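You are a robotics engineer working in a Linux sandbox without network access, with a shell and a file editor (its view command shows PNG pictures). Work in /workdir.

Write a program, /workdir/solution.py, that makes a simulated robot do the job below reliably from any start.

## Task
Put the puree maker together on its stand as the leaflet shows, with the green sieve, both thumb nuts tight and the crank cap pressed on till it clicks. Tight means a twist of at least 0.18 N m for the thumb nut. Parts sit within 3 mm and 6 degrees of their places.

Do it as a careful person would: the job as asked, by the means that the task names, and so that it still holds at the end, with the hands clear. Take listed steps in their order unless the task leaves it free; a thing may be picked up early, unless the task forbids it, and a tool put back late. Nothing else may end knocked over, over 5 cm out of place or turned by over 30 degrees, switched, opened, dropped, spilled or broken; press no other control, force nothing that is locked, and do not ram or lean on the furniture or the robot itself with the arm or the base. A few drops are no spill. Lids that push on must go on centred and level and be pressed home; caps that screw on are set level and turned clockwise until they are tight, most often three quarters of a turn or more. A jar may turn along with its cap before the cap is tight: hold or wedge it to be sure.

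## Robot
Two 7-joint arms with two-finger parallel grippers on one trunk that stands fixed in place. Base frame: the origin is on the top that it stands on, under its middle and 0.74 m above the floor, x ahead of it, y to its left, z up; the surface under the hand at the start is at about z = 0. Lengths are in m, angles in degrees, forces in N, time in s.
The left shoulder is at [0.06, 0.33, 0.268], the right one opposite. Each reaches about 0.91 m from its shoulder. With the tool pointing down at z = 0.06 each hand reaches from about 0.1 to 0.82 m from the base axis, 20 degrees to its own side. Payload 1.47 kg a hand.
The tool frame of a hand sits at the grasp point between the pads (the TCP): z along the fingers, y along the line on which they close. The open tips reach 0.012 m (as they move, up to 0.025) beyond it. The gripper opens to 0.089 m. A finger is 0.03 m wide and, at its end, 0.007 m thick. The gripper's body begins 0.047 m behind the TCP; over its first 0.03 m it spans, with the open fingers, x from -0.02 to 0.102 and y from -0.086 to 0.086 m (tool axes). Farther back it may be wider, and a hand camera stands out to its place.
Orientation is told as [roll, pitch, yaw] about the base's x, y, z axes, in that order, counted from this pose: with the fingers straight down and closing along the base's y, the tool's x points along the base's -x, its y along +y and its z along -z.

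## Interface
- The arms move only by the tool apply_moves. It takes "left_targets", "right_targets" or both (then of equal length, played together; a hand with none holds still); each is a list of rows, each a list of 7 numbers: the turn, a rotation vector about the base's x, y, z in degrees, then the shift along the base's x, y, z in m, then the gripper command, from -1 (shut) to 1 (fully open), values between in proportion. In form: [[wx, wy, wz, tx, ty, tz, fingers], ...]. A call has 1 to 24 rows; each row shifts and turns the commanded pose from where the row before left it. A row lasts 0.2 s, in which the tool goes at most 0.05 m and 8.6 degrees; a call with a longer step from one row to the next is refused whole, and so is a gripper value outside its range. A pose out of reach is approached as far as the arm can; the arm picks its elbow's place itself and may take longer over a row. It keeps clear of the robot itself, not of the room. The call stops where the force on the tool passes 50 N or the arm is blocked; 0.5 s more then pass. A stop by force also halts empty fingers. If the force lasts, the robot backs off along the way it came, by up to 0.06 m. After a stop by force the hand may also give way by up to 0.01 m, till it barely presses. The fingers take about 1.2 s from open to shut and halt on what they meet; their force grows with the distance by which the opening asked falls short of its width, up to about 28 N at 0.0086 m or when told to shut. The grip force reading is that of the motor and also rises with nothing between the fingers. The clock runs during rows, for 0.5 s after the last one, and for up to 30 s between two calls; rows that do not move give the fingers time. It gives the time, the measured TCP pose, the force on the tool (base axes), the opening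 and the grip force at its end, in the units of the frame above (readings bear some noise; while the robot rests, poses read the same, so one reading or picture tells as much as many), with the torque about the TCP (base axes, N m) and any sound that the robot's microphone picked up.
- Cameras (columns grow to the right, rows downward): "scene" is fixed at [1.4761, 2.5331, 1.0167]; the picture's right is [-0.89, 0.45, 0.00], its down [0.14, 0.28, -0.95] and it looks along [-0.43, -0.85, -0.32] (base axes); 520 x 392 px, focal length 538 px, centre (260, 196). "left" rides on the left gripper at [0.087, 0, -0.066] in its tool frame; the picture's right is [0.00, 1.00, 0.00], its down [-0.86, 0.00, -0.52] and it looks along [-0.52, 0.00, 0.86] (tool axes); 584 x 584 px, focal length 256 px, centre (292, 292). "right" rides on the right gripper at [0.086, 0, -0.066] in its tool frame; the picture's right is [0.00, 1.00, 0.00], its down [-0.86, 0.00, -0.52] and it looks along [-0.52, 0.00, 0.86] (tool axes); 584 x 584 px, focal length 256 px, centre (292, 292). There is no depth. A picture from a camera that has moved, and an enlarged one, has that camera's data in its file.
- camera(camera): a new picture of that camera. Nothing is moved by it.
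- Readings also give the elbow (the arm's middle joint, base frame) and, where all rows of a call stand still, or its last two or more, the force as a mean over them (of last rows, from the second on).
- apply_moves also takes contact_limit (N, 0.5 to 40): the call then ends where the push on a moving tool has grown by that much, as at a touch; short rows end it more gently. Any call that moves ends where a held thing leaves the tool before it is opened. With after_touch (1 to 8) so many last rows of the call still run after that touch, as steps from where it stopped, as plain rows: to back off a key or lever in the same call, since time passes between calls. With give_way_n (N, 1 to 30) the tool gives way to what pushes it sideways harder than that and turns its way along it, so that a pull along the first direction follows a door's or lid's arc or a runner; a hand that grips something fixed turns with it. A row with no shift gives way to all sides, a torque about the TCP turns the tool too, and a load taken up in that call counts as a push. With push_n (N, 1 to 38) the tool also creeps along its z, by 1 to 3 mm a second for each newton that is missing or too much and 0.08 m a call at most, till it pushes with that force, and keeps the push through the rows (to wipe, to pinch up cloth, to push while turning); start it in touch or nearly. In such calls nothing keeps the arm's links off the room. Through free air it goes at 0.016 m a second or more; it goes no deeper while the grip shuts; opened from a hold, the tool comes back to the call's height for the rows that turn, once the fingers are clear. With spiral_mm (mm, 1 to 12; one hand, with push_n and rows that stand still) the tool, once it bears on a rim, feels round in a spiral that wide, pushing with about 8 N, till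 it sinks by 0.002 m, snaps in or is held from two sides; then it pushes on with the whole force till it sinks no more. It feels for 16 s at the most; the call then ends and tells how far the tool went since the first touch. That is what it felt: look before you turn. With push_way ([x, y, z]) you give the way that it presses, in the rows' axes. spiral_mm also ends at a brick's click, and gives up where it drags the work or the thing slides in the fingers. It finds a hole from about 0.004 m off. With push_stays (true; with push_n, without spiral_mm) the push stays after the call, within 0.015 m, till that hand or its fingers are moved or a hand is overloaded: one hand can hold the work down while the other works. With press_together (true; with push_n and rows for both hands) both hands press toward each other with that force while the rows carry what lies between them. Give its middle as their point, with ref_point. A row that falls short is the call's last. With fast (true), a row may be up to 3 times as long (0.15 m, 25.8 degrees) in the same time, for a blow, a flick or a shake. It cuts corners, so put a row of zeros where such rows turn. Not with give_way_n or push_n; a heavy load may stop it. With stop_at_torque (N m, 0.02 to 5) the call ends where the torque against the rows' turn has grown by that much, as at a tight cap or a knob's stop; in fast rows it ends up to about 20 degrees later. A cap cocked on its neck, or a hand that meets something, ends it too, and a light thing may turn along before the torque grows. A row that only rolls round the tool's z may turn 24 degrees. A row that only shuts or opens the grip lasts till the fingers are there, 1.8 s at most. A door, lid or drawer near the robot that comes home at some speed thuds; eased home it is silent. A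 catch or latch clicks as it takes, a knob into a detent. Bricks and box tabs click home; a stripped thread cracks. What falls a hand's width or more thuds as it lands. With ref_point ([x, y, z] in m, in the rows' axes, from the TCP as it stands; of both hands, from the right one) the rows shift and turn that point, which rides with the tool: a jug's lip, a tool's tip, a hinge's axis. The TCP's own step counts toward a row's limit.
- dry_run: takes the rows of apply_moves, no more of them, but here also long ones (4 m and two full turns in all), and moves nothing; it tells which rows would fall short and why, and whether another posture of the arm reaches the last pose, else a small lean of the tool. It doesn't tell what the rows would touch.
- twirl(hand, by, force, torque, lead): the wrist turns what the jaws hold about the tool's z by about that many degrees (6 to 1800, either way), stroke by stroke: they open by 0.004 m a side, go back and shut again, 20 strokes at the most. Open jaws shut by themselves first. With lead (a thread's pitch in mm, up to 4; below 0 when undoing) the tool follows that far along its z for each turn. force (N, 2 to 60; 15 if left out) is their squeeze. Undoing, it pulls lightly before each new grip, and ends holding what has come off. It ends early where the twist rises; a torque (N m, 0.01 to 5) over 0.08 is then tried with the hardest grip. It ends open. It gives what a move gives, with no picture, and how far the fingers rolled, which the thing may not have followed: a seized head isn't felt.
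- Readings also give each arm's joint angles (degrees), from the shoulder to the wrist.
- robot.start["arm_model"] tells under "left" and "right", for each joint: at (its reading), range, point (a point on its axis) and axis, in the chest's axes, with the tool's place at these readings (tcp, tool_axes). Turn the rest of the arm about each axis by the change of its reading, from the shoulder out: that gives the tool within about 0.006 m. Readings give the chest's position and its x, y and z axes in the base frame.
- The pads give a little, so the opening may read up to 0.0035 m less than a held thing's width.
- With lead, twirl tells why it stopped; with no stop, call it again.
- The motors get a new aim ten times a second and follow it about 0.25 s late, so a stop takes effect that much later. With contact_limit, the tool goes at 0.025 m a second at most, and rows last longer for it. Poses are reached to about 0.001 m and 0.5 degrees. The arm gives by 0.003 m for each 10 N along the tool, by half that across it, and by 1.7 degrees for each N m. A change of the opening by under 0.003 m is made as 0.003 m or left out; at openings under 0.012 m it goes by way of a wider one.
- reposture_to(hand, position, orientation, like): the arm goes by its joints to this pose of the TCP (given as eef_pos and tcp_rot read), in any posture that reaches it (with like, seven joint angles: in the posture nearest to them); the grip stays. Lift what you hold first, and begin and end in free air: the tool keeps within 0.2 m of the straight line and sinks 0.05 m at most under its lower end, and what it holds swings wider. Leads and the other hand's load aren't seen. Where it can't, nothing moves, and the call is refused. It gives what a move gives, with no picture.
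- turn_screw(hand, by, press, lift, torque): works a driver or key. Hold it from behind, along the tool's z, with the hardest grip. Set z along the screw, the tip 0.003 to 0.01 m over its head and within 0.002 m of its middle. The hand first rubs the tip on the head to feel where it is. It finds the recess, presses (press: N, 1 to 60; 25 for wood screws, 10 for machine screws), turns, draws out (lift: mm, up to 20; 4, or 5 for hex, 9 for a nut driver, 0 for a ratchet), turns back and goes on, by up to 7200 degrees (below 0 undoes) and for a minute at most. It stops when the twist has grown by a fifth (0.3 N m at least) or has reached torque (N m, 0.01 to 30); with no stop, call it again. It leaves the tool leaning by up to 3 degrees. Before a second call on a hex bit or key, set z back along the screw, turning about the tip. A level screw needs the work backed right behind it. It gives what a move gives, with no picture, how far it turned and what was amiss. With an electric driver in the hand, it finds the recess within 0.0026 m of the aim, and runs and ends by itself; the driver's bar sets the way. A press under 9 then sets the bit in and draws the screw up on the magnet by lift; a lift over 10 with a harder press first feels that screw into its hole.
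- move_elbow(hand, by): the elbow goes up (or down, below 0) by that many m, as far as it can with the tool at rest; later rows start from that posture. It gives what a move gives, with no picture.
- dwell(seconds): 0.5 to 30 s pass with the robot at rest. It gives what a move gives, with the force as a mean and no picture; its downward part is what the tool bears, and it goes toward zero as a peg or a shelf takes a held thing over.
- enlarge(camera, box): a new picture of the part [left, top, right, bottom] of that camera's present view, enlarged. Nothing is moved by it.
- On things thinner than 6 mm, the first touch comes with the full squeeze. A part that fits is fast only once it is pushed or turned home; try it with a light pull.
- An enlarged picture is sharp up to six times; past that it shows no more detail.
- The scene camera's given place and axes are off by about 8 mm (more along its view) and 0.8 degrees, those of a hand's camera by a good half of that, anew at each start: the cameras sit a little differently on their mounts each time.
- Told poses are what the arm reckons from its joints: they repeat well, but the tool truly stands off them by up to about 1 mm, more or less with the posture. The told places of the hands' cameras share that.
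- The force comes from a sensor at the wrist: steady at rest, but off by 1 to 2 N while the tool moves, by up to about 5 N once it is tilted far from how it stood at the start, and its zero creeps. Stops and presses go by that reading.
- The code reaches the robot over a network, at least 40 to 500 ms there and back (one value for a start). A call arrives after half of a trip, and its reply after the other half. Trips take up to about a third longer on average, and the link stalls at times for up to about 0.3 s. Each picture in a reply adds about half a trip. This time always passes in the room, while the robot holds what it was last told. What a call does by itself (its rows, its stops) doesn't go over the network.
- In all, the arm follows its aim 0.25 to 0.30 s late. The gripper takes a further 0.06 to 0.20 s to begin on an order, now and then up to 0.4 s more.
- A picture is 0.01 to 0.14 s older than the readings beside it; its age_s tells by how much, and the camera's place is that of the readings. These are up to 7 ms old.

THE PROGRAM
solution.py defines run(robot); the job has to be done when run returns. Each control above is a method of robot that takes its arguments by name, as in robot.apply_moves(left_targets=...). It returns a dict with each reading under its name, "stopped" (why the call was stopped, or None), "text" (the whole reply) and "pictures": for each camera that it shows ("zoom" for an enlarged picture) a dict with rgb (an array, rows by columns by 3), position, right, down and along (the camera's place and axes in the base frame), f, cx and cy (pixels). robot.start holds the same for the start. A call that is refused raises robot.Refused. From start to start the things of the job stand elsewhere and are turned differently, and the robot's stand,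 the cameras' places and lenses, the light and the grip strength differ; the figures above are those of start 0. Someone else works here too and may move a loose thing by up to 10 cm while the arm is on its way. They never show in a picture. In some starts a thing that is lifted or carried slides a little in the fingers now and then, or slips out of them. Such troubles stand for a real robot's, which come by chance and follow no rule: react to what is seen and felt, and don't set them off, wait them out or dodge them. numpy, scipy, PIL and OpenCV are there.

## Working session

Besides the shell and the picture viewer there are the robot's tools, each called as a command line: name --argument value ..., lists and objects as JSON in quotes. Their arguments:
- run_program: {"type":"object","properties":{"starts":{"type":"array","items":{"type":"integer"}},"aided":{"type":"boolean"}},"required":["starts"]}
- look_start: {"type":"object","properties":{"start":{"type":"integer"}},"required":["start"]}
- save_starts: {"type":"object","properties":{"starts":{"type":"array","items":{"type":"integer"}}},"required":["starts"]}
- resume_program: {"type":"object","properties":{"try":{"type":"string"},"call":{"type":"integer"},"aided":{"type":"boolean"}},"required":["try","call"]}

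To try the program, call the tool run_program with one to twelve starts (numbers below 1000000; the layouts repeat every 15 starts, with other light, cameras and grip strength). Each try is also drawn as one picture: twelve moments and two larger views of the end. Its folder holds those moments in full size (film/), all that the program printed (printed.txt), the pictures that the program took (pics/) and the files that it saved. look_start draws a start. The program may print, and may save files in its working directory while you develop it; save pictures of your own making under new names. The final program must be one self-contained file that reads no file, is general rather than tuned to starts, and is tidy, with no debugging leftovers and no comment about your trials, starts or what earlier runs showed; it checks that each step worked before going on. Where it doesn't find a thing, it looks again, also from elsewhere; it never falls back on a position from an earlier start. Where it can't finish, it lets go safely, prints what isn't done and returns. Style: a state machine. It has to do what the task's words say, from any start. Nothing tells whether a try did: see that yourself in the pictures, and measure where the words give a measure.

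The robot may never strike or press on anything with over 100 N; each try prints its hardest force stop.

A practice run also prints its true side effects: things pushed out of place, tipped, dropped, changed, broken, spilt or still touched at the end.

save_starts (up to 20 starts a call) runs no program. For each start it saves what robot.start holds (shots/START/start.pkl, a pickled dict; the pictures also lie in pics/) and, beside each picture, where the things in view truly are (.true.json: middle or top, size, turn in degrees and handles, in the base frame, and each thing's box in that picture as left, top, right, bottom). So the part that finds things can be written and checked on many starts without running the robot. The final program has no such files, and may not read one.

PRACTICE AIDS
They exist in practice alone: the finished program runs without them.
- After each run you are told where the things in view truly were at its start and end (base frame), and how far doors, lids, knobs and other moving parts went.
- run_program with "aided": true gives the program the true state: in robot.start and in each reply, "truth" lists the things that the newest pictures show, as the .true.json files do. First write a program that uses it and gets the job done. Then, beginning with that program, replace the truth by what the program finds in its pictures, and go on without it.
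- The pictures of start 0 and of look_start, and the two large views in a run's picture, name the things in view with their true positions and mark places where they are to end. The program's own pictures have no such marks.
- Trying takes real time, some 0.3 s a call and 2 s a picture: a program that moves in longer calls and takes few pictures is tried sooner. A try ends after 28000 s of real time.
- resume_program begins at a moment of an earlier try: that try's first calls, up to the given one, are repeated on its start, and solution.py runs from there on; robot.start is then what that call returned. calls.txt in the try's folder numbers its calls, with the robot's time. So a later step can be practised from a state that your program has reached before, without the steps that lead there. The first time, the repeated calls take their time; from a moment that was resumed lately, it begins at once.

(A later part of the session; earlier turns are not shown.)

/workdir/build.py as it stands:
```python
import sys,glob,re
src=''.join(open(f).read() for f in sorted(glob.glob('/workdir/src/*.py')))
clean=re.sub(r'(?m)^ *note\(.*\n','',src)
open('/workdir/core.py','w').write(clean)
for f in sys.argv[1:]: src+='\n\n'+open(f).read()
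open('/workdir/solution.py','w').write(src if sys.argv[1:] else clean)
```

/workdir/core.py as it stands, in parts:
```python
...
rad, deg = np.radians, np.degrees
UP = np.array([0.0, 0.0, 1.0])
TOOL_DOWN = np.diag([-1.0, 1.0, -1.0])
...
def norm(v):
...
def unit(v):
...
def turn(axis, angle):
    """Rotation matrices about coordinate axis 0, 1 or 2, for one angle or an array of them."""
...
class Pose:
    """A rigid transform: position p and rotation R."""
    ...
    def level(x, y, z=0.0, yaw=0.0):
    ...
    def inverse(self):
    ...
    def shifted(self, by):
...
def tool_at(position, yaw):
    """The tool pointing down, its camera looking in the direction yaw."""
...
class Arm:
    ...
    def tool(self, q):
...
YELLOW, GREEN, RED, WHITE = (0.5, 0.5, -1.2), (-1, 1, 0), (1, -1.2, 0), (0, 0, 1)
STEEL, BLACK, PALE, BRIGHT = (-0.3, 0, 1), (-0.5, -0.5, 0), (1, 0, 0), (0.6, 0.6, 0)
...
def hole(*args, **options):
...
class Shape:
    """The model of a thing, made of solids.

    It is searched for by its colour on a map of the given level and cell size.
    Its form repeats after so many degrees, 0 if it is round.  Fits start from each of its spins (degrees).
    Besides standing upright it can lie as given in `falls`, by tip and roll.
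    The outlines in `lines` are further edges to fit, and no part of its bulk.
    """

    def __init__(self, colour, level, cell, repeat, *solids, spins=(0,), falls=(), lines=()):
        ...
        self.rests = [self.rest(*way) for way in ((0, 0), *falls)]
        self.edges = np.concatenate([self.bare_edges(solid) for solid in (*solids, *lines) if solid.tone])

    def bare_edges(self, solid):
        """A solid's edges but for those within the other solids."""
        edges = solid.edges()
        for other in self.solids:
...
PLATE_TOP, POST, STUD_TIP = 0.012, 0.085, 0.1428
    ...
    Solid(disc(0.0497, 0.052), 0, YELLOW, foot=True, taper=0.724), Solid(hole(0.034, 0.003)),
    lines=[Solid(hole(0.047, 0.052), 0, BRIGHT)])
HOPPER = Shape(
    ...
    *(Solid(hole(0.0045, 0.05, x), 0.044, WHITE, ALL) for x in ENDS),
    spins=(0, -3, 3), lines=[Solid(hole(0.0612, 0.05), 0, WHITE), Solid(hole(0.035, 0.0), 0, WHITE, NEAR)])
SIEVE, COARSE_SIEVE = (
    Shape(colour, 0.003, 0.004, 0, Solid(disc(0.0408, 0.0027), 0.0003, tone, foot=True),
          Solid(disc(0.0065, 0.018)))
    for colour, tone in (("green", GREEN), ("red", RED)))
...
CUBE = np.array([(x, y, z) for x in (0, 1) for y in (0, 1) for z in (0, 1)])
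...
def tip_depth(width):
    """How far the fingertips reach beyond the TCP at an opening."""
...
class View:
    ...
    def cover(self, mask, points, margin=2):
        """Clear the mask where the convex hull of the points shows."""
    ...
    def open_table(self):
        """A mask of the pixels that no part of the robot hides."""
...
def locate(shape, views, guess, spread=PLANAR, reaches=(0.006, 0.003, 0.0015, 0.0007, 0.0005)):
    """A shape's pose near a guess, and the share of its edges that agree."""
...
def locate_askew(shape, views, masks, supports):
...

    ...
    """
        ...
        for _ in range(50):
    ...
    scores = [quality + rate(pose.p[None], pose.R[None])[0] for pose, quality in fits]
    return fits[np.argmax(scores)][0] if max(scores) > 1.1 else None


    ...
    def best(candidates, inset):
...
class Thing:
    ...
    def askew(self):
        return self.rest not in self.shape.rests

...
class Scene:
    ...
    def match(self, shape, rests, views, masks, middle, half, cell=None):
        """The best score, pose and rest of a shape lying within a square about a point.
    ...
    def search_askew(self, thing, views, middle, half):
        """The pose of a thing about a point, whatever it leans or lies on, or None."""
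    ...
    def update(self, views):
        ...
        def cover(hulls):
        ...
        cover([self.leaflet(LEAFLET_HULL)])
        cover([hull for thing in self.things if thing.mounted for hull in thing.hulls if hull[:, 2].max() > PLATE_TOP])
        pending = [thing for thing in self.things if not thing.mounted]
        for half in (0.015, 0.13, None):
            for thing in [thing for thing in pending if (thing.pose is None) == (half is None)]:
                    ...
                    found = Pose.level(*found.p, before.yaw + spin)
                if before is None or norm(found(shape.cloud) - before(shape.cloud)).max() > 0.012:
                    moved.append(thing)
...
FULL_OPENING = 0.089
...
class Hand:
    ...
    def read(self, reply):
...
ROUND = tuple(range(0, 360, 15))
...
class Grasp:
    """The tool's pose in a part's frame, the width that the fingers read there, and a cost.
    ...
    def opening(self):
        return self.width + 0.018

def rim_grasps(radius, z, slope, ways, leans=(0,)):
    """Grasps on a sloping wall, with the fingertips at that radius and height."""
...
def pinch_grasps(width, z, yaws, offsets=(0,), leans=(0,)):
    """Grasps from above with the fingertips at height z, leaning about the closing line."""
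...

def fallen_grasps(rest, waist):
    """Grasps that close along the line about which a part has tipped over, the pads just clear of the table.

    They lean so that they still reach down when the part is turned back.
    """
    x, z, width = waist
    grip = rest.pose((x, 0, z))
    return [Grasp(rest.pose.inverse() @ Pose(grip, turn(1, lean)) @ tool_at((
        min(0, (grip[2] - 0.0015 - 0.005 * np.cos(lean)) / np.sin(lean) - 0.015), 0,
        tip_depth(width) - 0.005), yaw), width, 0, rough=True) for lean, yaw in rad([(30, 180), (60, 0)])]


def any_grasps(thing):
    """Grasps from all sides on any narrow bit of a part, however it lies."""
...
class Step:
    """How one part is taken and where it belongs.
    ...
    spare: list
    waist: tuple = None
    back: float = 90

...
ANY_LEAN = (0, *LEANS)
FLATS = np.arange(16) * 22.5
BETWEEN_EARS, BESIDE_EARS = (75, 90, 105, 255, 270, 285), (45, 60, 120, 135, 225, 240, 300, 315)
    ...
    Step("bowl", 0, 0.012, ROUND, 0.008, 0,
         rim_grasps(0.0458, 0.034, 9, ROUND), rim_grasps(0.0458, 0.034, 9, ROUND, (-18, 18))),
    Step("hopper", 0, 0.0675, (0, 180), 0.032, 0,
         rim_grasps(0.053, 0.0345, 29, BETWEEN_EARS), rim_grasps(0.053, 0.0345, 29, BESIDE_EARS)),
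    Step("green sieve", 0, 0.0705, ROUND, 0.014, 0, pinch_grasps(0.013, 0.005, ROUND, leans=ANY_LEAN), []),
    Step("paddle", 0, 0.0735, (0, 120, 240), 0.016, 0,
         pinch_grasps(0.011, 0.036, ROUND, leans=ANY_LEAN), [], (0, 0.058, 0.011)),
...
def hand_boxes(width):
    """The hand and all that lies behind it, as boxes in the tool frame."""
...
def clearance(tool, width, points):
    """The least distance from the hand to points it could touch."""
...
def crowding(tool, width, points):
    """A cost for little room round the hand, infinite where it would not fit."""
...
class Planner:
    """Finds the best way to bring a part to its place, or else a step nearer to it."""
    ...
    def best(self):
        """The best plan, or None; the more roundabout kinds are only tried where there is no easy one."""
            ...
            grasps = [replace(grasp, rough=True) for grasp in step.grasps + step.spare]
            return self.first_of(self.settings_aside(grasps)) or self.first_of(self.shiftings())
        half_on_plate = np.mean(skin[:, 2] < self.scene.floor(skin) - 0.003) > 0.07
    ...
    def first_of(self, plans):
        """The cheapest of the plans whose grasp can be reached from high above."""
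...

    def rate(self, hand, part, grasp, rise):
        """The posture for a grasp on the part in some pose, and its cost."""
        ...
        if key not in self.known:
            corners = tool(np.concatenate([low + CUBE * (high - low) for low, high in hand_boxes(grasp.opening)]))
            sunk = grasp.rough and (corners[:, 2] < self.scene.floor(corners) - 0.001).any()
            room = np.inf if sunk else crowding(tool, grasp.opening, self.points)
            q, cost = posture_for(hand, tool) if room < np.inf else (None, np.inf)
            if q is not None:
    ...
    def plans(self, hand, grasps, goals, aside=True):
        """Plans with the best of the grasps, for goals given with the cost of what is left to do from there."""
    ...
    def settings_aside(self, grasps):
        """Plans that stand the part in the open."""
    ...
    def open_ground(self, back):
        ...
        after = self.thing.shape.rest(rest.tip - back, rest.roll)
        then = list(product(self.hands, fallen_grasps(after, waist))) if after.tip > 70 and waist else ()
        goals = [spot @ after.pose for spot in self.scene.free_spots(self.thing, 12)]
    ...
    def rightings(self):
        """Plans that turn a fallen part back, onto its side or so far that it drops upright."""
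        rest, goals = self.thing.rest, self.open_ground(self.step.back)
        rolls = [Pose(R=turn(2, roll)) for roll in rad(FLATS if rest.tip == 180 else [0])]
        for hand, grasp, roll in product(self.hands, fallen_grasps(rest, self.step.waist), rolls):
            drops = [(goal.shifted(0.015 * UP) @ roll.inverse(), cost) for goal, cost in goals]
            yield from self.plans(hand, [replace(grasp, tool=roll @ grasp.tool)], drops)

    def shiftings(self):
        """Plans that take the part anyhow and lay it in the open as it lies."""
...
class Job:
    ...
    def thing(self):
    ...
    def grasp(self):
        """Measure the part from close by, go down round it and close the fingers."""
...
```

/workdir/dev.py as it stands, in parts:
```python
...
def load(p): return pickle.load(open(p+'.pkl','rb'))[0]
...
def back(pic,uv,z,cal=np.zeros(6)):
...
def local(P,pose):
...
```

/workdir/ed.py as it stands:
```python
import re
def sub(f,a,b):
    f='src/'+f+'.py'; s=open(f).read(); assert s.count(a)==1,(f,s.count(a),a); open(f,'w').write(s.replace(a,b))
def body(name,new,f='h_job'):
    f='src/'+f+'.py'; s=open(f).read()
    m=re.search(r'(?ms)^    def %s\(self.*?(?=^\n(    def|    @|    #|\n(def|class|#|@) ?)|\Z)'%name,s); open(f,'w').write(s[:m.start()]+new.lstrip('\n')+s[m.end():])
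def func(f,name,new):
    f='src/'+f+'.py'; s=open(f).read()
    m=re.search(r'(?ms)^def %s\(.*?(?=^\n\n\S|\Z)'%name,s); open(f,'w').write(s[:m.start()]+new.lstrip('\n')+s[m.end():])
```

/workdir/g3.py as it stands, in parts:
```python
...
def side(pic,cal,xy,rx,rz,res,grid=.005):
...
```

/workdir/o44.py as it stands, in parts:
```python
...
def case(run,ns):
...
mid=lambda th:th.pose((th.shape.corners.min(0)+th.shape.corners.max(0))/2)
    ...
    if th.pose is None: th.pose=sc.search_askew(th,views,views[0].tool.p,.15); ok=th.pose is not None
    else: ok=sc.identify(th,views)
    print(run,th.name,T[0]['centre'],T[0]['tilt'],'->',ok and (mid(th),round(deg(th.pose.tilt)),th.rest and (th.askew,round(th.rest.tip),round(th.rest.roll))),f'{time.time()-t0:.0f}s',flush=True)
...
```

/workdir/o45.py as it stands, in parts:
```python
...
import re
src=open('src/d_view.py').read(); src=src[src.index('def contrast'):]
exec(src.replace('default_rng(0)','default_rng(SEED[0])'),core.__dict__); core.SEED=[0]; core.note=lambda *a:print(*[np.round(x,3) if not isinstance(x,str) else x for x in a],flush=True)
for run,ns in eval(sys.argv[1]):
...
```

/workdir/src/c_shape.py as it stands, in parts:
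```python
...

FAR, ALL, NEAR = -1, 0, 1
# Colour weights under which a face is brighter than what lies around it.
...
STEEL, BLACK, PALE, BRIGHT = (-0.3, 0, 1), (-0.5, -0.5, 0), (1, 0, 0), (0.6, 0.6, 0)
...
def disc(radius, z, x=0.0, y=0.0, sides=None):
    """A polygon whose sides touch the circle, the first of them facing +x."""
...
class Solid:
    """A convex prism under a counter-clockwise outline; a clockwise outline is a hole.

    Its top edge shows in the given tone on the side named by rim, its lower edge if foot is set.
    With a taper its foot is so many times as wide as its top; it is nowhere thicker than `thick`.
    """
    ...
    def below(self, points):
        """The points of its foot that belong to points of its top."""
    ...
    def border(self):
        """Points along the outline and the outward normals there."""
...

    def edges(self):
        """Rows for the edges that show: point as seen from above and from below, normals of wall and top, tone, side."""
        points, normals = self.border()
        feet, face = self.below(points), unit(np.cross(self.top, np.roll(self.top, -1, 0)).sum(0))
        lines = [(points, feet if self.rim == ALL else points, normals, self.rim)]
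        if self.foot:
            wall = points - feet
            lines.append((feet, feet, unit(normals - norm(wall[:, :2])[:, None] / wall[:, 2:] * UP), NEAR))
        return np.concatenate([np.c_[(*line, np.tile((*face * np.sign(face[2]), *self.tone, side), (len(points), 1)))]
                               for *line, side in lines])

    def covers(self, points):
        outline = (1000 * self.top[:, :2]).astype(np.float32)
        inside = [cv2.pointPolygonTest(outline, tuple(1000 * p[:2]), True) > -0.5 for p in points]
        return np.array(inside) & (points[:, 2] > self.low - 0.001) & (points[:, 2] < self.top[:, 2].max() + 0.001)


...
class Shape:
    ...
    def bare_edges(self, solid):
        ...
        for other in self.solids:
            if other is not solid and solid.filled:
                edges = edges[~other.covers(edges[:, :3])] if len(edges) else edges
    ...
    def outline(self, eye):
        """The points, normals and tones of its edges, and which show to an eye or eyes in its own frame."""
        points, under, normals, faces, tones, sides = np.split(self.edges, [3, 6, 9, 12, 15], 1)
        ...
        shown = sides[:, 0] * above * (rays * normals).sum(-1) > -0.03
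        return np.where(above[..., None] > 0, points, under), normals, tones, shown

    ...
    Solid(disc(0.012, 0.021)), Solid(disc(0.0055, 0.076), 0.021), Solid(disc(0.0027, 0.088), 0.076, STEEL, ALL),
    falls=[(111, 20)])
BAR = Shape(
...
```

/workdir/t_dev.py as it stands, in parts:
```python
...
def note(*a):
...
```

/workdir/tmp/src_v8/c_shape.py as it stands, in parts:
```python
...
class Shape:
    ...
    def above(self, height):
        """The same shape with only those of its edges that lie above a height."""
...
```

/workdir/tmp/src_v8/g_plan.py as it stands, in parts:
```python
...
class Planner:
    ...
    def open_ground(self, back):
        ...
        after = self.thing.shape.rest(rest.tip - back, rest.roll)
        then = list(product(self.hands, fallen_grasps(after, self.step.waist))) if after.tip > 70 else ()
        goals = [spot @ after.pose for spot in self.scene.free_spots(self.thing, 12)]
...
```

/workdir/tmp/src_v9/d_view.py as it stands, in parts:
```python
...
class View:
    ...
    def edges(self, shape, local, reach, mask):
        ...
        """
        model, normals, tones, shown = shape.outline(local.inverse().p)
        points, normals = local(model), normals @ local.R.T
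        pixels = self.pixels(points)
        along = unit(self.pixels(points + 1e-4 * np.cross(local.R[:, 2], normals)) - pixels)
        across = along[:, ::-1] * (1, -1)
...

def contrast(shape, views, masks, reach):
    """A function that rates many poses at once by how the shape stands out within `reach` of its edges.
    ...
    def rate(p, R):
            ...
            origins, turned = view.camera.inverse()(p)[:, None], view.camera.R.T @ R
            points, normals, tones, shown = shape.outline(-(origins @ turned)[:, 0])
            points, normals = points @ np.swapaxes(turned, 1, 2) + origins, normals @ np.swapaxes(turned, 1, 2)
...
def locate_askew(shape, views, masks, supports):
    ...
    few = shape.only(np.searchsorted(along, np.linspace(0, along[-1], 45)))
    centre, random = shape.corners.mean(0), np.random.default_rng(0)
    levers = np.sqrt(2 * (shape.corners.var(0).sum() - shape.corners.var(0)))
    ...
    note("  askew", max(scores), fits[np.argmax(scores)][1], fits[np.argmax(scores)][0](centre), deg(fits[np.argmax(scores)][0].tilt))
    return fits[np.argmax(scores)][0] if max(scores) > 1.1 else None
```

```bash
cd /workdir && export OMP_NUM_THREADS=1; python3 - <<'E'
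from ed import *
s=open('src/c_shape.py').read()
a=s.index('    def edges(self):'); b=s.index('    def covers(')
s=s[:a]+'''    def edges(self):
        """Rows for the edges that show: point seen from above and from below, the normals that meet, tone, side."""
        points, normals = self.border()
        feet, face = self.below(points), unit(np.cross(self.top, np.roll(self.top, -1, 0)).sum(0))
        faces = np.tile(face * np.sign(face[2]), (len(points), 1))
        lines = [(points, feet if self.rim == ALL else points, normals, faces, self.rim)]
        if self.foot:
            wall = points - feet
            lines.append((feet, feet, unit(normals - norm(wall[:, :2])[:, None] / wall[:, 2:] * UP), faces, NEAR))
        if self.rim == FLANKS:
            walls = unit(np.cross(np.roll(self.top, -1, 0) - self.top, UP))
            levels = np.linspace(self.top, self.below(self.top), 14)
            lines = [(level, level, walls, np.roll(walls, 1, 0), FAR) for level in levels]
        return np.concatenate([np.c_[(*line, np.tile((*self.tone, side), (len(line[0]), 1)))] for *line, side in lines])

'''+s[b:]
open('src/c_shape.py','w').write(s)
sub('c_shape','FAR, ALL, NEAR = -1, 0, 1','FAR, ALL, NEAR, FLANKS = -1, 0, 1, 2')
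sub('c_shape','''    Its top edge shows in the given tone on the side named by rim, its lower edge if foot is set.
''','''    Its top edge shows in the given tone on the side named by rim (or else its flanks), its lower edge if foot is set.
''')
sub('c_shape','''        return np.where(above[..., None] > 0, points, under), normals, tones, shown''','''        return np.where(above[..., None] > 0, points, under), normals, np.cross(faces, normals), tones, shown''')
sub('c_shape','The points, normals and tones of its edges','The points, normals, tangents and tones of its edges')
sub('c_shape','''    falls=[(111, 20)])''','''    falls=[(111, 20)], lines=[Solid(disc(0.0054, 0.064, sides=12), 0.024, STEEL, FLANKS)])''')
sub('c_shape','if other is not solid and solid.filled:','if other is not solid and solid.filled and solid.rim != FLANKS:')
sub('d_view','''        model, normals, tones, shown = shape.outline(local.inverse().p)
        points, normals = local(model), normals @ local.R.T
        pixels = self.pixels(points)
        along = unit(self.pixels(points + 1e-4 * np.cross(local.R[:, 2], normals)) - pixels)''','''        model, normals, tangents, tones, shown = shape.outline(local.inverse().p)
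        points, normals = local(model), normals @ local.R.T
        pixels = self.pixels(points)
        along = unit(self.pixels(local(model + 1e-4 * tangents)) - pixels)''')
sub('d_view','points, normals, tones, shown = shape.outline(-','points, normals, _, tones, shown = shape.outline(-')
E
python3 build.py t_dev.py >/dev/null; python3 o54.py; cat > o55.py <<'E'
# askew benchmark:  o55.py part(0/1) [variant]
from o44 import *
src=open('src/d_view.py').read(); src=src[src.index('def contrast'):].replace('default_rng(0)','default_rng(SEED[0])').replace('> 1.1 else','> -9 else')
V=sys.argv[2].split('+') if len(sys.argv)>2 else []
exec(open('tmp/variants.py').read())
exec(src,core.__dict__); core.SEED=[0]; last=[0]
def nt(*a): last[0]=a
core.note=nt
C=[('027_143',(58,59,60,61)),('027_143',(64,65,66)),('027_150',(69,70,71,72)),('027_150',(73,74,75)),('027_148',(49,50,51,52)),('027_148',(53,54,55)),('027_148',(57,58,59)),('027_144',(95,96,97)),('027_144',(68,69)),('027_144',(70,71,72)),
 ('027_144',(56,57,58,59),0),('027_144',(60,61),0),('027_144',(64,65),0),('027_143',(78,79),0),('027_143',(80,81),0)]
O=[('026_131',(26,27,28)),('026_138',(36,37,38)),('026_139',(32,33,34)),('026_136',(61,62,63)),('026_132',(58,59,60)),('026_137',(63,64,65)),('026_135',(69,70,71)),('026_134',(55,56,57)),('026_130',(41,42,43)),('027_142',(99,100,101)),('027_142',(95,96,97,98)),('027_145',(100,101,102)),('027_145',(96,97,98,99)),('027_146',(118,119,120)),('027_149',(27,28,29)),('027_149',(52,53,54)),('027_153',(27,28,29)),('027_149',(60,61),0),('027_149',(56,57,58,59),0)]
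for run,ns,*neg in (O if 'o' in V else C)[int(sys.argv[1])::2]:
  out=[]; t0=time.time()
  for seed in range(2):
    core.SEED[0]=seed; sc,hands,step,th,views,T=case(run,ns)
    c=np.array(T[0]['centre']) if T else np.zeros(3)
    mid_=np.mean([v.tool.p for v in views],0) if neg else c+(.015,.01,0)
    p=sc.search_askew(th,views,mid_,.05 if len(ns)==3 else .15)
    w=p(th.shape.corners); ok=T and norm((w.min(0)+w.max(0))/2-c)<.02 and abs(deg(p.tilt)-T[0]['tilt'])<10
    out.append(f"{'ok ' if ok else 'BAD' if not neg else 'neg'} {last[0][1]:.2f} q{last[0][2]:.2f} t{deg(p.tilt):3.0f}")
  print(run,th.name,ns[0],len(ns),T and T[0]['tilt'],'|',' | '.join(out),f'{(time.time()-t0)/2:.0f}s',flush=True)
E
cat > tmp/variants.py <<'E'
def rp(a,b):
    global src
    assert a in src,a
    src=src.replace(a,b)
if 'n80' in V: rp('along[-1], 45','along[-1], 80')
if 'mul' in V: rp('(steps + inner[..., 3] / 2 - outer[..., 3] / 4)','(steps * np.where(steps > 0, 0.5 + inner[..., 3], 1) - outer[..., 3] / 4)')
E
cat > b2.sh <<'E'
#!/bin/bash
export OMP_NUM_THREADS=1; python3 o55.py 0 $1 > tmp/a.txt 2>&1 & python3 o55.py 1 $1 > tmp/b.txt 2>&1; wait; echo "== $1"; paste -d'\n' tmp/a.txt tmp/b.txt | grep .
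E
chmod +x b2.sh; ./b2.sh n80
```

```text
down-hover 21 [ 0.61  0.15 -0.02  0.  ] [0.08 0.4  0.3  0.08]
held-down 21 [ 0.68  0.13 -0.26  0.07] [0.12 0.67 0.67 0.43]
check-goal 22 [ 0.51  0.07  0.2  -0.34] [0.12 0.99 0.71 1.05]
down-hover 21 [ 0.58 -0.07 -0.01  0.  ] [0.09 0.41 0.33 0.13]
held-down 21 [ 0.73 -0.28 -0.24  0.08] [0.1  0.64 0.68 0.3 ]
check-goal 22 [ 0.54 -0.26  0.22  0.05] [0.1  1.01 0.71 1.15]
== n80
027_143 paddle 58 4 98 | BAD 1.07 q0.42 t 79 | ok  1.18 q0.56 t 98 30s
027_143 paddle 64 3 98 | ok  1.27 q0.52 t 99 | ok  1.14 q0.42 t100 14s
027_150 paddle 69 4 87 | ok  1.31 q0.60 t 88 | ok  1.31 q0.60 t 88 33s
027_150 paddle 73 3 87 | ok  1.15 q0.47 t 87 | ok  1.16 q0.48 t 87 14s
027_148 paddle 49 4 96 | ok  1.33 q0.59 t 95 | ok  1.32 q0.58 t 96 34s
027_148 paddle 53 3 96 | ok  1.17 q0.41 t 95 | ok  1.19 q0.43 t 95 14s
027_148 paddle 57 3 110 | BAD 0.72 q0.22 t 17 | BAD 0.79 q0.23 t 21 14s
027_144 paddle 95 3 114 | BAD 1.13 q0.40 t114 | BAD 1.17 q0.42 t114 12s
027_144 paddle 68 2 111 | ok  1.68 q0.74 t110 | ok  1.68 q0.74 t110 12s
027_144 paddle 70 3 111 | ok  1.30 q0.47 t111 | ok  1.31 q0.48 t111 13s
027_144 paddle 56 4 111 | neg 0.76 q0.33 t 23 | neg 0.76 q0.35 t 31 34s
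027_144 paddle 60 2 111 | neg 1.02 q0.42 t 55 | neg 0.94 q0.38 t 14 17s
027_144 paddle 64 2 111 | neg 0.71 q0.29 t 13 | neg 0.72 q0.30 t 14 14s
027_143 paddle 78 2 98 | neg 0.93 q0.36 t 20 | neg 0.96 q0.39 t 27 15s
027_143 paddle 80 2 98 | neg 0.65 q0.36 t 24 | neg 0.71 q0.40 t  8 13s
```

```bash
cd /workdir && ./b2.sh n80+mul; export OMP_NUM_THREADS=1; python3 rv.py 027_148 -57 -58 -59
```

```text
== n80+mul
027_143 paddle 58 4 98 | BAD 0.81 q0.44 t 79 | BAD 0.82 q0.43 t 27 32s
027_143 paddle 64 3 98 | ok  1.02 q0.52 t 99 | ok  1.05 q0.54 t 99 16s
027_150 paddle 69 4 87 | ok  1.00 q0.60 t 88 | ok  0.97 q0.57 t 88 33s
027_150 paddle 73 3 87 | ok  0.87 q0.45 t 88 | ok  0.79 q0.40 t 86 15s
027_148 paddle 49 4 96 | ok  1.05 q0.57 t 96 | ok  1.01 q0.57 t 96 33s
027_148 paddle 53 3 96 | ok  0.93 q0.46 t 95 | ok  0.91 q0.44 t 95 15s
027_148 paddle 57 3 110 | BAD 0.54 q0.19 t 35 | BAD 0.54 q0.18 t 60 11s
027_144 paddle 95 3 114 | BAD 0.92 q0.41 t114 | BAD 0.91 q0.41 t114 12s
027_144 paddle 68 2 111 | ok  1.41 q0.74 t110 | ok  1.41 q0.74 t110 12s
027_144 paddle 70 3 111 | ok  1.07 q0.47 t111 | ok  1.07 q0.47 t111 13s
027_144 paddle 56 4 111 | neg 0.47 q0.23 t 14 | neg 0.48 q0.25 t 14 32s
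027_144 paddle 60 2 111 | neg 0.67 q0.40 t 29 | neg 0.68 q0.38 t 58 16s
027_144 paddle 64 2 111 | neg 0.45 q0.15 t 29 | neg 0.56 q0.29 t  9 11s
027_143 paddle 78 2 98 | neg 0.74 q0.37 t  9 | neg 0.73 q0.36 t  9 14s
027_143 paddle 80 2 98 | neg 0.53 q0.39 t 21 | neg 0.45 q0.34 t 19 11s
```

View /workdir/tmp/a.png

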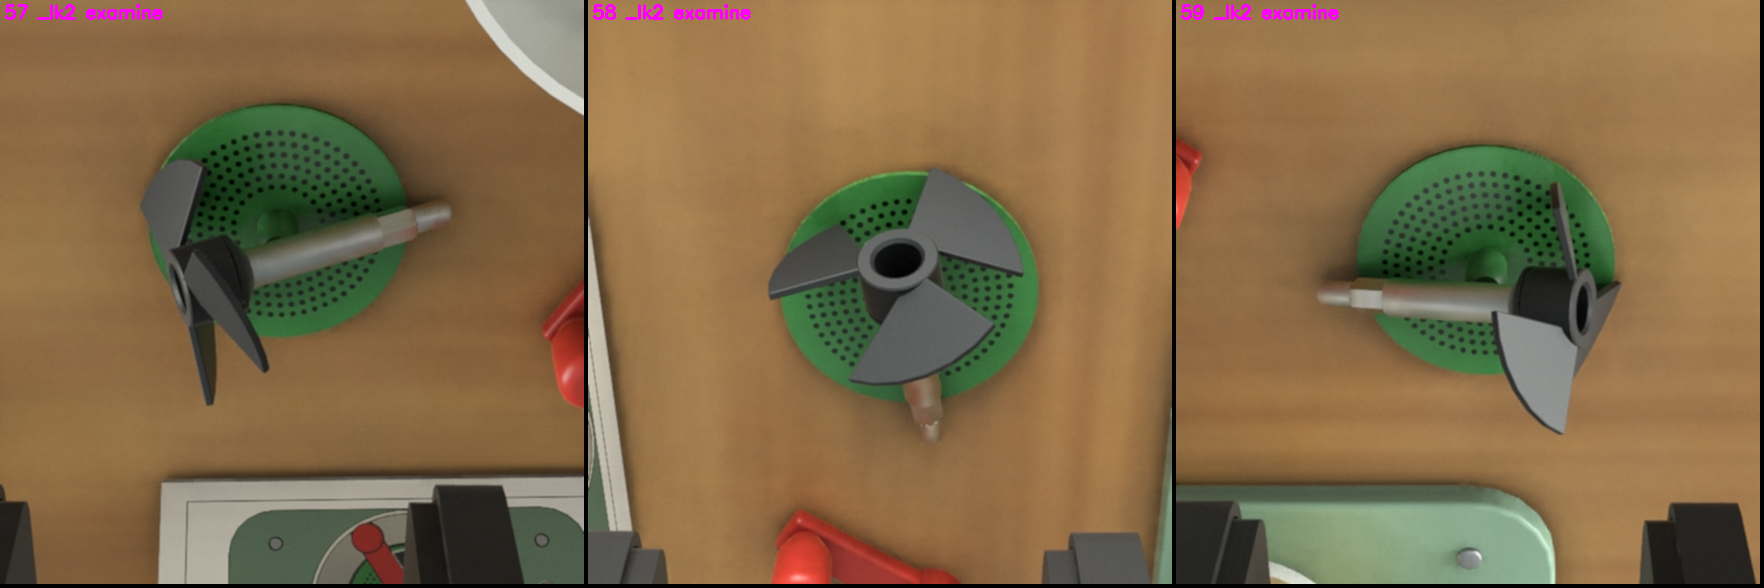

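```bash
cd /workdir && ./b2.sh n80+o
```

```text
== n80+o
026_131 bowl 26 3 8 | ok  2.04 q0.71 t  8 | ok  2.04 q0.72 t  8 12s
026_138 hopper 36 3 11 | ok  2.08 q0.89 t 10 | ok  2.08 q0.89 t 10 13s
026_139 bowl 32 3 70 | ok  1.63 q0.64 t 70 | ok  1.63 q0.65 t 70 11s
026_136 bridge bar 61 3 175 | ok  2.09 q0.74 t173 | ok  2.09 q0.74 t174 11s
026_132 green sieve 58 3 22 | ok  2.35 q1.00 t 24 | ok  2.35 q1.00 t 24 12s
026_137 bridge bar 63 3 0 | ok  1.81 q0.83 t  1 | ok  1.80 q0.82 t  1 14s
026_135 bridge bar 69 3 17 | ok  1.85 q0.88 t 13 | ok  1.83 q0.88 t 13 12s
026_134 paddle 55 3 111 | ok  1.43 q0.52 t111 | ok  1.43 q0.53 t111 11s
026_130 green sieve 41 3 180 | BAD 1.97 q0.94 t  2 | BAD 1.98 q0.94 t  1 15s
027_142 crank 99 3 103 | ok  1.63 q0.61 t103 | ok  1.68 q0.62 t102 18s
027_142 crank 95 4 103 | ok  1.46 q0.67 t103 | ok  1.46 q0.67 t103 36s
027_145 crank 100 3 33 | ok  1.37 q0.40 t 32 | ok  1.24 q0.35 t 36 17s
027_145 crank 96 4 33 | ok  1.38 q0.60 t 31 | ok  1.38 q0.60 t 31 37s
027_146 crank 118 3 85 | ok  1.32 q0.40 t 84 | ok  1.33 q0.40 t 84 13s
027_149 bowl 27 3 175 | ok  1.27 q0.49 t177 | ok  1.27 q0.48 t177 15s
027_149 bowl 52 3 180 | BAD 0.61 q0.15 t 36 | BAD 0.59 q0.12 t 33 15s
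027_153 hopper 27 3 177 | ok  1.80 q0.74 t177 | ok  1.80 q0.74 t177 16s
027_149 bowl 60 2 180 | ok  1.29 q0.62 t179 | ok  1.28 q0.61 t179 16s
027_149 bowl 56 4 180 | ok  1.22 q0.62 t174 | ok  1.22 q0.64 t175 27s
```

```bash
cd /workdir && export OMP_NUM_THREADS=1; python3 - <<'E'
from ed import *
sub('d_view','along[-1], 45','along[-1], 80')
sub('c_shape','''    Besides standing upright it can lie as given in `falls`, by tip and roll.
''','''    Besides standing upright it can lie as given in `falls`, by tip and roll.
    Its twins are the turns after which it looks the same, among them a flip if its edges are those of a flat disc.
''')
sub('c_shape','''        self.edges = np.concatenate([self.bare_edges(solid) for solid in (*solids, *lines) if solid.tone])
''','''        self.edges = np.concatenate([self.bare_edges(solid) for solid in (*solids, *lines) if solid.tone])
        self.twins = [Pose.level(0, 0, 0, spin) for spin in rad(np.arange(0, 360, repeat or 22.5))]
        if (thickness := self.edges[:, 2].max()) < 0.004:
            self.twins += [twin @ Pose(thickness * UP, TOOL_DOWN) for twin in self.twins]
''')
sub('c_shape','''    lines=[Solid(hole(0.047, 0.052), 0, BRIGHT)])''','''    falls=[(180, 0)], lines=[Solid(hole(0.047, 0.052), 0, BRIGHT)])''')
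sub('c_shape','''    spins=(0, -3, 3), lines=[Solid(hole(0.0612, 0.05), 0, WHITE), Solid(hole(0.035, 0.0), 0, WHITE, NEAR)])''','''    spins=(0, -3, 3), falls=[(180, 0)],
    lines=[Solid(hole(0.0612, 0.05), 0, WHITE), Solid(hole(0.035, 0.0), 0, WHITE, NEAR)])''')
sub('c_shape','''          Solid(disc(0.0065, 0.018)))''','''          Solid(disc(0.0065, 0.018)), falls=[(157, 0)])''')
body('identify','''
    def settled(self, shape, pose):
        """The pose and rest of a shape found in some pose, put right if it lies in one of its usual ways."""
        for rest in shape.rests:
            ground = min((pose @ twin @ rest.pose.inverse() for twin in shape.twins), key=lambda ground: ground.tilt)
            floor = self.floor(ground.p)
            if ground.tilt < rad(12 if rest.tip else 6) and abs(ground.p[2] - floor) < 0.005:
                return Pose.level(*ground.p[:2], floor, ground.yaw) @ rest.pose, rest
        return pose, shape.rest(deg(pose.tilt), deg(np.arctan2(pose.R[2, 1], -pose.R[2, 0])))

    def identify(self, thing, views):
        """Tell from close views how a thing lies; False if it is not there."""
        shape = thing.shape
        if found := self.search_askew(thing, views, thing.middle, 0.05):
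            pose, rest = self.settled(shape, found)
        else:
            masks = [view.open_table() for view in views]
            score, pose, rest = self.match(shape, shape.rests, views, masks, thing.middle, 0.025, shape.cell / 2)
            note("  match", score)
            if score < 0.55:
                return False
        refined, quality = (pose, 0) if rest.tip else locate(shape, views, pose)
        thing.pose, thing.rest = refined if quality > 0.4 else pose, rest
        note("  EXAMINE", len(views), "askew" * thing.askew, rest.tip, rest.roll, pose.p, deg(pose.yaw))
        return True
''','e_scene')
sub('e_scene','''        cover([hull for thing in self.things if thing.mounted for hull in thing.hulls if hull[:, 2].max() > PLATE_TOP])
        pending = [thing for thing in self.things if not thing.mounted]
''','''        fixed = [thing for thing in self.things if thing.mounted or thing.pose and thing.askew]
        cover([hull for thing in fixed for hull in thing.hulls if hull[:, 2].max() > PLATE_TOP])
        pending = [thing for thing in self.things if thing not in fixed]
''')
sub('e_scene','''norm(found(shape.cloud) - before(shape.cloud)).max() > 0.012:''','''cKDTree(before(shape.cloud)).query(found(shape.cloud))[0].max() > 0.012:''')
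sub('e_scene','''        return self.rest not in self.shape.rests''','''        return self.rest not in (None, *self.shape.rests)''')
sub('g_plan','''        return self.width + 0.018''','''        return min(self.width + 0.018, FULL_OPENING)''')
sub('g_plan','''rim_grasps(0.0458, 0.034, 9, ROUND, (-18, 18))),''','''rim_grasps(0.0458, 0.034, 9, ROUND, (-18, 18)), (0, 0.006, 0.076), 130),''')
sub('g_plan','''rim_grasps(0.053, 0.0345, 29, BESIDE_EARS)),''','''rim_grasps(0.053, 0.0345, 29, BESIDE_EARS),
         (-POST, 0.047, 0.026), 120),''')
sub('g_plan','''    Step("green sieve", 0, 0.0705, ROUND, 0.014, 0, pinch_grasps(0.013, 0.005, ROUND, leans=ANY_LEAN), []),''','''    Step("green sieve", 0, 0.0705, ROUND, 0.014, 0,
         pinch_grasps(0.013, 0.005, ROUND, leans=ANY_LEAN), [], (0, 0, 0.082), 105),''')
sub('g_plan','''    waist: tuple = None
''','''    waist: tuple
''')
sub('g_plan',''' if after.tip > 70 and waist else ()''',''' if after.tip > 70 else ()''')
sub('g_plan','''        rolls = [Pose(R=turn(2, roll)) for roll in rad(FLATS if rest.tip == 180 else [0])]
''','''        rolls = self.thing.shape.twins if rest.tip == 180 else [Pose()]
''')
sub('g_plan','''            corners = tool(np.concatenate([low + CUBE * (high - low) for low, high in hand_boxes(grasp.opening)]))
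            sunk = grasp.rough and (corners[:, 2] < self.scene.floor(corners) - 0.001).any()
            room = np.inf if sunk else crowding(tool, grasp.opening, self.points)
''','''            room = np.inf if grasp.rough and self.fouls(tool, grasp) else crowding(tool, grasp.opening, self.points)
''')
sub('g_plan','''    def rate(self, hand, part, grasp, rise):''','''    def fouls(self, tool, grasp):
        """Whether the hand would sink into the floor, or close on another thing as well."""
        corners = tool(np.concatenate([low + CUBE * (high - low) for low, high in hand_boxes(grasp.opening)]))
        return (corners[:, 2] < self.scene.floor(corners) - 0.001).any() or clearance(tool, 0, self.points) < 0.001

    def rate(self, hand, part, grasp, rise):''')
E
python3 build.py t_dev.py; cat > o56.py <<'E'
from o44 import *
C=[('027_149',(27,28,29)),('027_149',(52,53,54)),('027_153',(27,28,29)),('027_146',(118,119,120)),('027_144',(95,96,97)),('027_144',(79,80,81)),('027_148',(53,54,55)),('027_143',(64,65,66)),('027_150',(73,74,75)),('026_136',(61,62,63)),('026_139',(32,33,34)),('026_132',(58,59,60)),('026_131',(26,27,28)),('027_146',(130,131,132))]
for run,ns in C[int(sys.argv[1])::2]:
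    sc,hands,step,th,views,T=case(run,ns); t0=time.time()
    if T[0]['centre'][2]>.09: th.pose=Pose(T[0]['centre'])
    ok=sc.identify(th,views)
    print(run,th.name,T[0]['centre'],T[0]['tilt'],'->',ok and (mid(th),round(deg(th.pose.tilt)),th.askew,round(th.rest.tip),round(th.rest.roll)),f'{time.time()-t0:.0f}s',flush=True)
    if not ok: continue
    t0=time.time(); pl=Planner(step,sc,hands).best()
    print('     ',pl and (pl.hand.side,round(pl.cost,1),'lean',round(180-deg((th.pose@pl.grasp.tool).tilt)),round(180-deg((pl.goal@pl.grasp.tool).tilt)),'goal',pl.goal.p,round(deg(pl.goal.tilt)),round(pl.grasp.width,3),deg(pl.pick).round(),deg(pl.place).round()),f'{time.time()-t0:.0f}s',flush=True)
E
(python3 o56.py 0 > tmp/a.txt 2>&1 & python3 o56.py 1 > tmp/b.txt 2>&1; wait); cat tmp/a.txt tmp/b.txt | sed 's/np.float64//g; s/array//g; s/  */ /g'
```

```text
027_149 bowl [0.393, 0.005, 0.03] 175 -> (([0.3915, 0.0057, 0.026 ]), 180, False, 180, 0) 17s
 None 1s
027_153 hopper [0.393, 0.171, 0.029] 177 -> (([0.3932, 0.1727, 0.025 ]), 180, False, 180, 0) 16s
 ('left', (1.4), 'lean', 30, 90, 'goal', ([0.235 , 0.5 , 0.0779]), 60, 0.026, ([-65., 24., 20., 124., 16., 56., 35.]), ([ -26., 51., 49., 112., 9., 112., -140.])) 1s
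027_144 paddle [0.362, 0.001, 0.019] 114 -> (([ 0.3651, -0.0006, 0.0215]), 114, True, 114, -50) 14s
 ('left', (6.1), 'lean', 0, 0, 'goal', ([ 0.3357, -0.0259, 0.0385]), 114, (0.015), ([-46., 17., 1., 133., -1., 30., 105.]), ([-42., 17., -3., 134., 2., 30., 95.])) 6s
027_148 paddle [0.226, 0.112, 0.104] 96 -> (([0.2249, 0.112 , 0.1079]), 95, True, 95, -97) 19s
 None 1s
027_150 paddle [0.295, 0.198, 0.111] 87 -> (([0.2941, 0.1953, 0.1105]), 87, True, 87, 149) 19s
 ('left', (6.8), 'lean', 0, 0, 'goal', ([ 0.249 , -0.0497, 0.0331]), 87, (0.012), ([-30., -34., 1., 165., 1., 49., 0.]), ([-61., 8., 4., 141., -1., 31., 80.])) 4s
026_139 bowl [0.355, -0.1, 0.043] 70 -> (([ 0.356 , -0.0999, 0.0424]), 70, True, 70, 27) 15s
 ('right', (13.7), 'lean', 58, 20, 'goal', ([ 0.58, -0.34, 0. ]), 0, 0.005, ([ 80., 36., -27., 105., -18., 91., -125.]), ([ 24., 31., -17., 106., -7., 59., -15.])) 3s
026_131 bowl [0.358, 0.19, 0.043] 8 -> (([0.3583, 0.1915, 0.0421]), 8, True, 8, -102) 14s
 ('left', (5.1), 'lean', 17, 9, 'goal', ([0.44, 0.34, 0. ]), 0, 0.005, ([ -16., 11., -5., 131., -2., 55., -100.]), ([ 6., 14., -2., 129., -2., 46., -100.])) 2s
027_149 bowl [0.4, 0.008, 0.026] 180 -> (([0.3984, 0.0094, 0.026 ]), 180, False, 180, 0) 16s
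 None 2s
027_146 crank [0.139, 0.095, 0.036] 85 -> (([0.1393, 0.0946, 0.0372]), 84, True, 84, -3) 14s
 ('right', (6.5), 'lean', 0, 0, 'goal', ([ 0.3001, -0.0178, 0.0607]), 84, (0.017), ([ 86., 9., -9., 137., 3., 34., -30.]), ([ 66., 4., -15., 144., 2., 32., -120.])) 12s
027_144 paddle [0.343, -0.071, 0.019] 114 -> (([ 0.3404, -0.0706, 0.0221]), 113, True, 113, 176) 13s
 ('right', (6.3), 'lean', 0, 0, 'goal', ([ 0.3352, -0.0269, 0.0385]), 113, (0.023), ([ 43., 9., 1., 145., -1., 26., -75.]), ([ 49., 19., -1., 130., 1., 31., -20.])) 6s
027_143 paddle [0.176, 0.112, 0.105] 98 -> (([0.1768, 0.1143, 0.1064]), 99, True, 99, -105) 19s
 None 2s
026_136 bridge bar [0.422, -0.274, 0.009] 175 -> (([ 0.419 , -0.2735, 0.0089]), 175, False, 175, 0) 12s
 ('right', (11.9), 'lean', 0, 0, 'goal', ([ 0.1598, -0.0002, 0.0168]), 175, (0.025), ([ -7., 5., 14., 151., -3., 24., -95.]), ([ 55., 1., 19., 156., -1., 23., 35.])) 1s
Traceback (most recent call last):
 File "/workdir/o56.py", line 6, in <module>
 ok=sc.identify(th,views)
 File "/workdir/core.py", line 814, in identify
 if found := self.search_askew(thing, views, thing.middle, 0.05):
 ^^^^^^^^^^^^
 File "/workdir/core.py", line 717, in middle
 return self.pose(self.rest.pose.inverse().p) if self.rest else self.cloud.mean(0)
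 ^^^^^^^^^^
 File "/workdir/core.py", line 705, in cloud
 return self.pose(self.shape.corners if self.pose.tilt > 0.5 else self.shape.cloud)
 ^^^^^^^^^^^^^^
AttributeError: 'NoneType' object has no attribute 'tilt'
```

```bash
cd /workdir && export OMP_NUM_THREADS=1; cat > o57.py <<'E'
# cache identify results
from o44 import *
C=[('027_149',(27,28,29)),('027_149',(52,53,54)),('027_153',(27,28,29)),('027_146',(118,119,120)),('027_144',(95,96,97)),('027_144',(79,80,81)),('027_148',(53,54,55)),('027_143',(64,65,66)),('027_150',(73,74,75)),('026_136',(61,62,63)),('026_139',(32,33,34)),('026_132',(58,59,60)),('026_131',(26,27,28)),('027_142',(107,108,109)),('027_145',(100,101,102)),('027_142',(99,100,101)),('026_134',(55,56,57)),('026_135',(69,70,71))]
out={}
for run,ns in C[int(sys.argv[1])::2]:
    sc,hands,step,th,views,T=case(run,ns); p=sc.search_askew(th,views,np.array(T[0]['centre']),.05)
    if p: out[run,ns]=p.p,p.R
    else: print('none',run,ns)
pickle.dump(out,open(f'tmp/id{sys.argv[1]}.pkl','wb'))
E
(python3 o57.py 0 & python3 o57.py 1; wait); cat > o58.py <<'E'
from o44 import *
np.set_printoptions(precision=3)
A={**pickle.load(open('tmp/id0.pkl','rb')),**pickle.load(open('tmp/id1.pkl','rb'))}
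def get(run,ns):
    sc,hands,step,th,views,T=case(run,ns); th.pose,th.rest=sc.settled(th.shape,Pose(*A[run,ns])); return sc,hands,step,th
def desc(pl,th): return pl and f"{pl.hand.side} cost {pl.cost:.1f} lean {180-deg((th.pose@pl.grasp.tool).tilt):.0f}>{180-deg((pl.goal@pl.grasp.tool).tilt):.0f} goal {pl.goal.p} tilt {deg(pl.goal.tilt):.0f} w {pl.grasp.width:.3f}"
if __name__=='__main__':
  for run,ns in sorted(A):
    sc,hands,step,th=get(run,ns); t0=time.time(); pl=Planner(step,sc,hands).best()
    print(run,ns[0],th.name,'askew'*th.askew,round(th.rest.tip),round(th.rest.roll),'|',desc(pl,th),f'{time.time()-t0:.0f}s',flush=True)
E
cat > tmp/t.py <<'E'
import sys; sys.path.insert(0,'.')
from o58 import *
for key in (('027_149',(27,28,29)),('027_149',(52,53,54)),('026_136',(61,62,63))):
    sc,hands,step,th=get(*key); pl=Planner(step,sc,hands)
    for g in fallen_grasps(th.rest,step.waist):
        for roll in (th.shape.twins[::3] if th.rest.tip==180 else [Pose()]):
            gg=replace(g,tool=roll@g.tool); tool=th.pose@gg.tool
            print(key[0],round(180-deg(tool.tilt)),pl.fouls(tool,gg),round(clearance(tool,gg.opening,pl.points),3),'own',round(clearance(tool,gg.opening,th.skin),4),[round(pl.rate(h,th.pose,gg,.08)[1],1) for h in hands])
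    print(len(list(pl.rightings())), sorted(round(p.cost,1) for p in pl.rightings())[:5])
for key in (('027_148',(53,54,55)),('027_143',(64,65,66))):
    sc,hands,step,th=get(*key); G=list(any_grasps(th)); print(len(th.skin),len(G))
E
python3 tmp/t.py | sed 's/np.float64//g'
```

```text
none 027_149 (52, 53, 54)
none 027_150 (73, 74, 75)
027_149 30 False 0.004 own 0.0064 [(8.4), (9.7)]
027_149 30 False 0.027 own 0.0063 [(0.9), (1.3)]
027_149 30 False 0.016 own 0.0064 [(inf), (0.3)]
027_149 30 False 0.01 own 0.0063 [(2.6), (1.6)]
027_149 30 True 0.0 own 0.0064 [inf, inf]
027_149 30 True 0.0 own 0.0063 [inf, inf]
027_149 60 True 0.0 own 0.0046 [inf, inf]
027_149 60 False 0.014 own 0.0043 [(3.6), (inf)]
027_149 60 True 0.0 own 0.0046 [inf, inf]
027_149 60 False 0.008 own 0.0043 [(inf), inf]
027_149 60 True 0.0 own 0.0046 [inf, inf]
027_149 60 True 0.0 own 0.0043 [inf, inf]
0 []Traceback (most recent call last):
  File "/workdir/tmp/t.py", line 4, in <module>
    sc,hands,step,th=get(*key); pl=Planner(step,sc,hands)
                     ~~~^^^^^^
  File "/workdir/o58.py", line 5, in get
    sc,hands,step,th,views,T=case(run,ns); th.pose,th.rest=sc.settled(th.shape,Pose(*A[run,ns])); return sc,hands,step,th
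                                                                                     ~^^^^^^^^
KeyError: ('027_149', (52, 53, 54))
```

```bash
cd /workdir && export OMP_NUM_THREADS=1; python3 - <<'E'
from ed import *
sub('d_view','return fits[np.argmax(scores)][0] if max(scores) > 1.1 else None','return fits[np.argmax(scores)][0] if max(scores) > (1.0 if len(views) > 2 else 1.1) else None')
func('g_plan','fallen_grasps','''
def fallen_grasps(rest, waist):
    """Grasps that close along the line about which a part has tipped over, the pads just clear of the table.

    They lean so that they still reach down when the part is turned back.
    """
    x, z, width = waist
    grip = rest.pose((x, 0, z))
    for lean, yaw in rad([(30, 180), (45, 180), (60, 0)]):
        aside = min(0, (grip[2] - 0.0015 - 0.005 * np.cos(lean)) / np.sin(lean) - 0.015)
        tool = Pose(grip, turn(1, lean)) @ tool_at((aside, 0, tip_depth(width) - 0.005), yaw)
        yield Grasp(rest.pose.inverse() @ tool, width, 0, rough=True)
''')
sub('g_plan','(0, 0.006, 0.076), 130)','(0, 0.006, 0.076), 125)')
sub('g_plan','''            return self.first_of(self.settings_aside(grasps)) or self.first_of(self.shiftings())''','''            upright = chain(self.settings_aside(grasps), self.rightings() if self.thing.rest.tip > 70 else ())
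            return self.first_of(upright) or self.first_of(self.shiftings())''')
sub('g_plan','''            drops = [(goal.shifted(0.015 * UP) @ roll.inverse(), cost) for goal, cost in goals]
            yield from self.plans(hand, [replace(grasp, tool=roll @ grasp.tool)], drops)''','''            if not self.thing.askew or clearance(self.thing.pose @ grasp.tool, grasp.opening, self.thing.skin) > 0.002:
                drops = [(goal.shifted(0.015 * UP) @ roll.inverse(), cost) for goal, cost in goals]
                yield from self.plans(hand, [replace(grasp, tool=roll @ grasp.tool)], drops)''')
E
sed -i "s/\.replace('> 1.1 else','> -9 else')/.replace('> (1.0 if len(views) > 2 else 1.1) else','> -9 else')/" o55.py; sed -i "/n80/d" tmp/variants.py
python3 build.py t_dev.py; (python3 o57.py 0 & python3 o57.py 1; wait); python3 o58.py; sed -i "s/,('027_149',(52,53,54))//" tmp/t.py;  python3 tmp/t.py | sed 's/np.float64//g' | tail -8
```

```text
none 027_149 (52, 53, 54)
026_131 26 bowl askew 8 -13 | left cost 5.1 lean 17>9 goal [0.44 0.34 0.  ] tilt 0 w 0.005 2s
026_132 58 green sieve askew 24 167 | right cost 7.2 lean 11>13 goal [0.28 0.02 0.  ] tilt 0 w 0.013 3s
026_134 55 paddle  111 20 | None 1s
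026_135 69 bridge bar askew 12 85 | left cost 16.5 lean 26>24 goal [0.54 0.3  0.  ] tilt 0 w 0.016 0s
026_136 61 bridge bar  175 0 | right cost 12.0 lean 0>0 goal [ 0.16  -0.     0.017] tilt 175 w 0.025 1s
026_139 32 bowl askew 70 -65 | right cost 13.9 lean 59>20 goal [ 0.58 -0.34  0.  ] tilt 0 w 0.005 2s
027_142 99 crank askew 102 1 | right cost 16.5 lean 78>24 goal [0.3  0.14 0.  ] tilt 0 w 0.025 0s
027_142 107 crank askew 88 -48 | None 2s
027_143 64 paddle askew 99 -105 | None 1s
027_144 79 paddle askew 113 -64 | right cost 1.7 lean 30>60 goal [0.52  0.158 0.024] tilt 23 w 0.011 0s
027_144 95 paddle askew 114 70 | left cost 1.3 lean 30>60 goal [0.262 0.001 0.025] tilt 24 w 0.011 1s
027_145 100 crank askew 32 -64 | None 1s
027_146 118 crank askew 84 -4 | right cost 6.5 lean 0>0 goal [ 0.301 -0.018  0.061] tilt 84 w 0.017 9s
027_148 53 paddle askew 95 -97 | right cost 19.8 lean 30>60 goal [ 0.339 -0.141  0.018] tilt 5 w 0.011 0s
027_149 27 bowl  180 0 | left cost 4.6 lean 45>80 goal [0.3   0.465 0.044] tilt 55 w 0.076 0s
027_150 73 paddle askew 85 146 | left cost 7.0 lean 0>0 goal [ 0.249 -0.049  0.034] tilt 85 w 0.012 5s
027_153 27 hopper  180 0 | left cost 1.4 lean 30>90 goal [0.235 0.5   0.078] tilt 60 w 0.026 0s
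027_149 60 True 0.0 own 0.0043 [inf, inf]
65 [(4.6), (4.7), (4.7), (4.7), (4.7)]
026_136 30 True 0.0 own 0.0094 [inf, inf]
026_136 45 True 0.0 own 0.0094 [inf, inf]
026_136 60 True 0.0 own 0.0056 [inf, inf]
0 []
502 149
502 153
```

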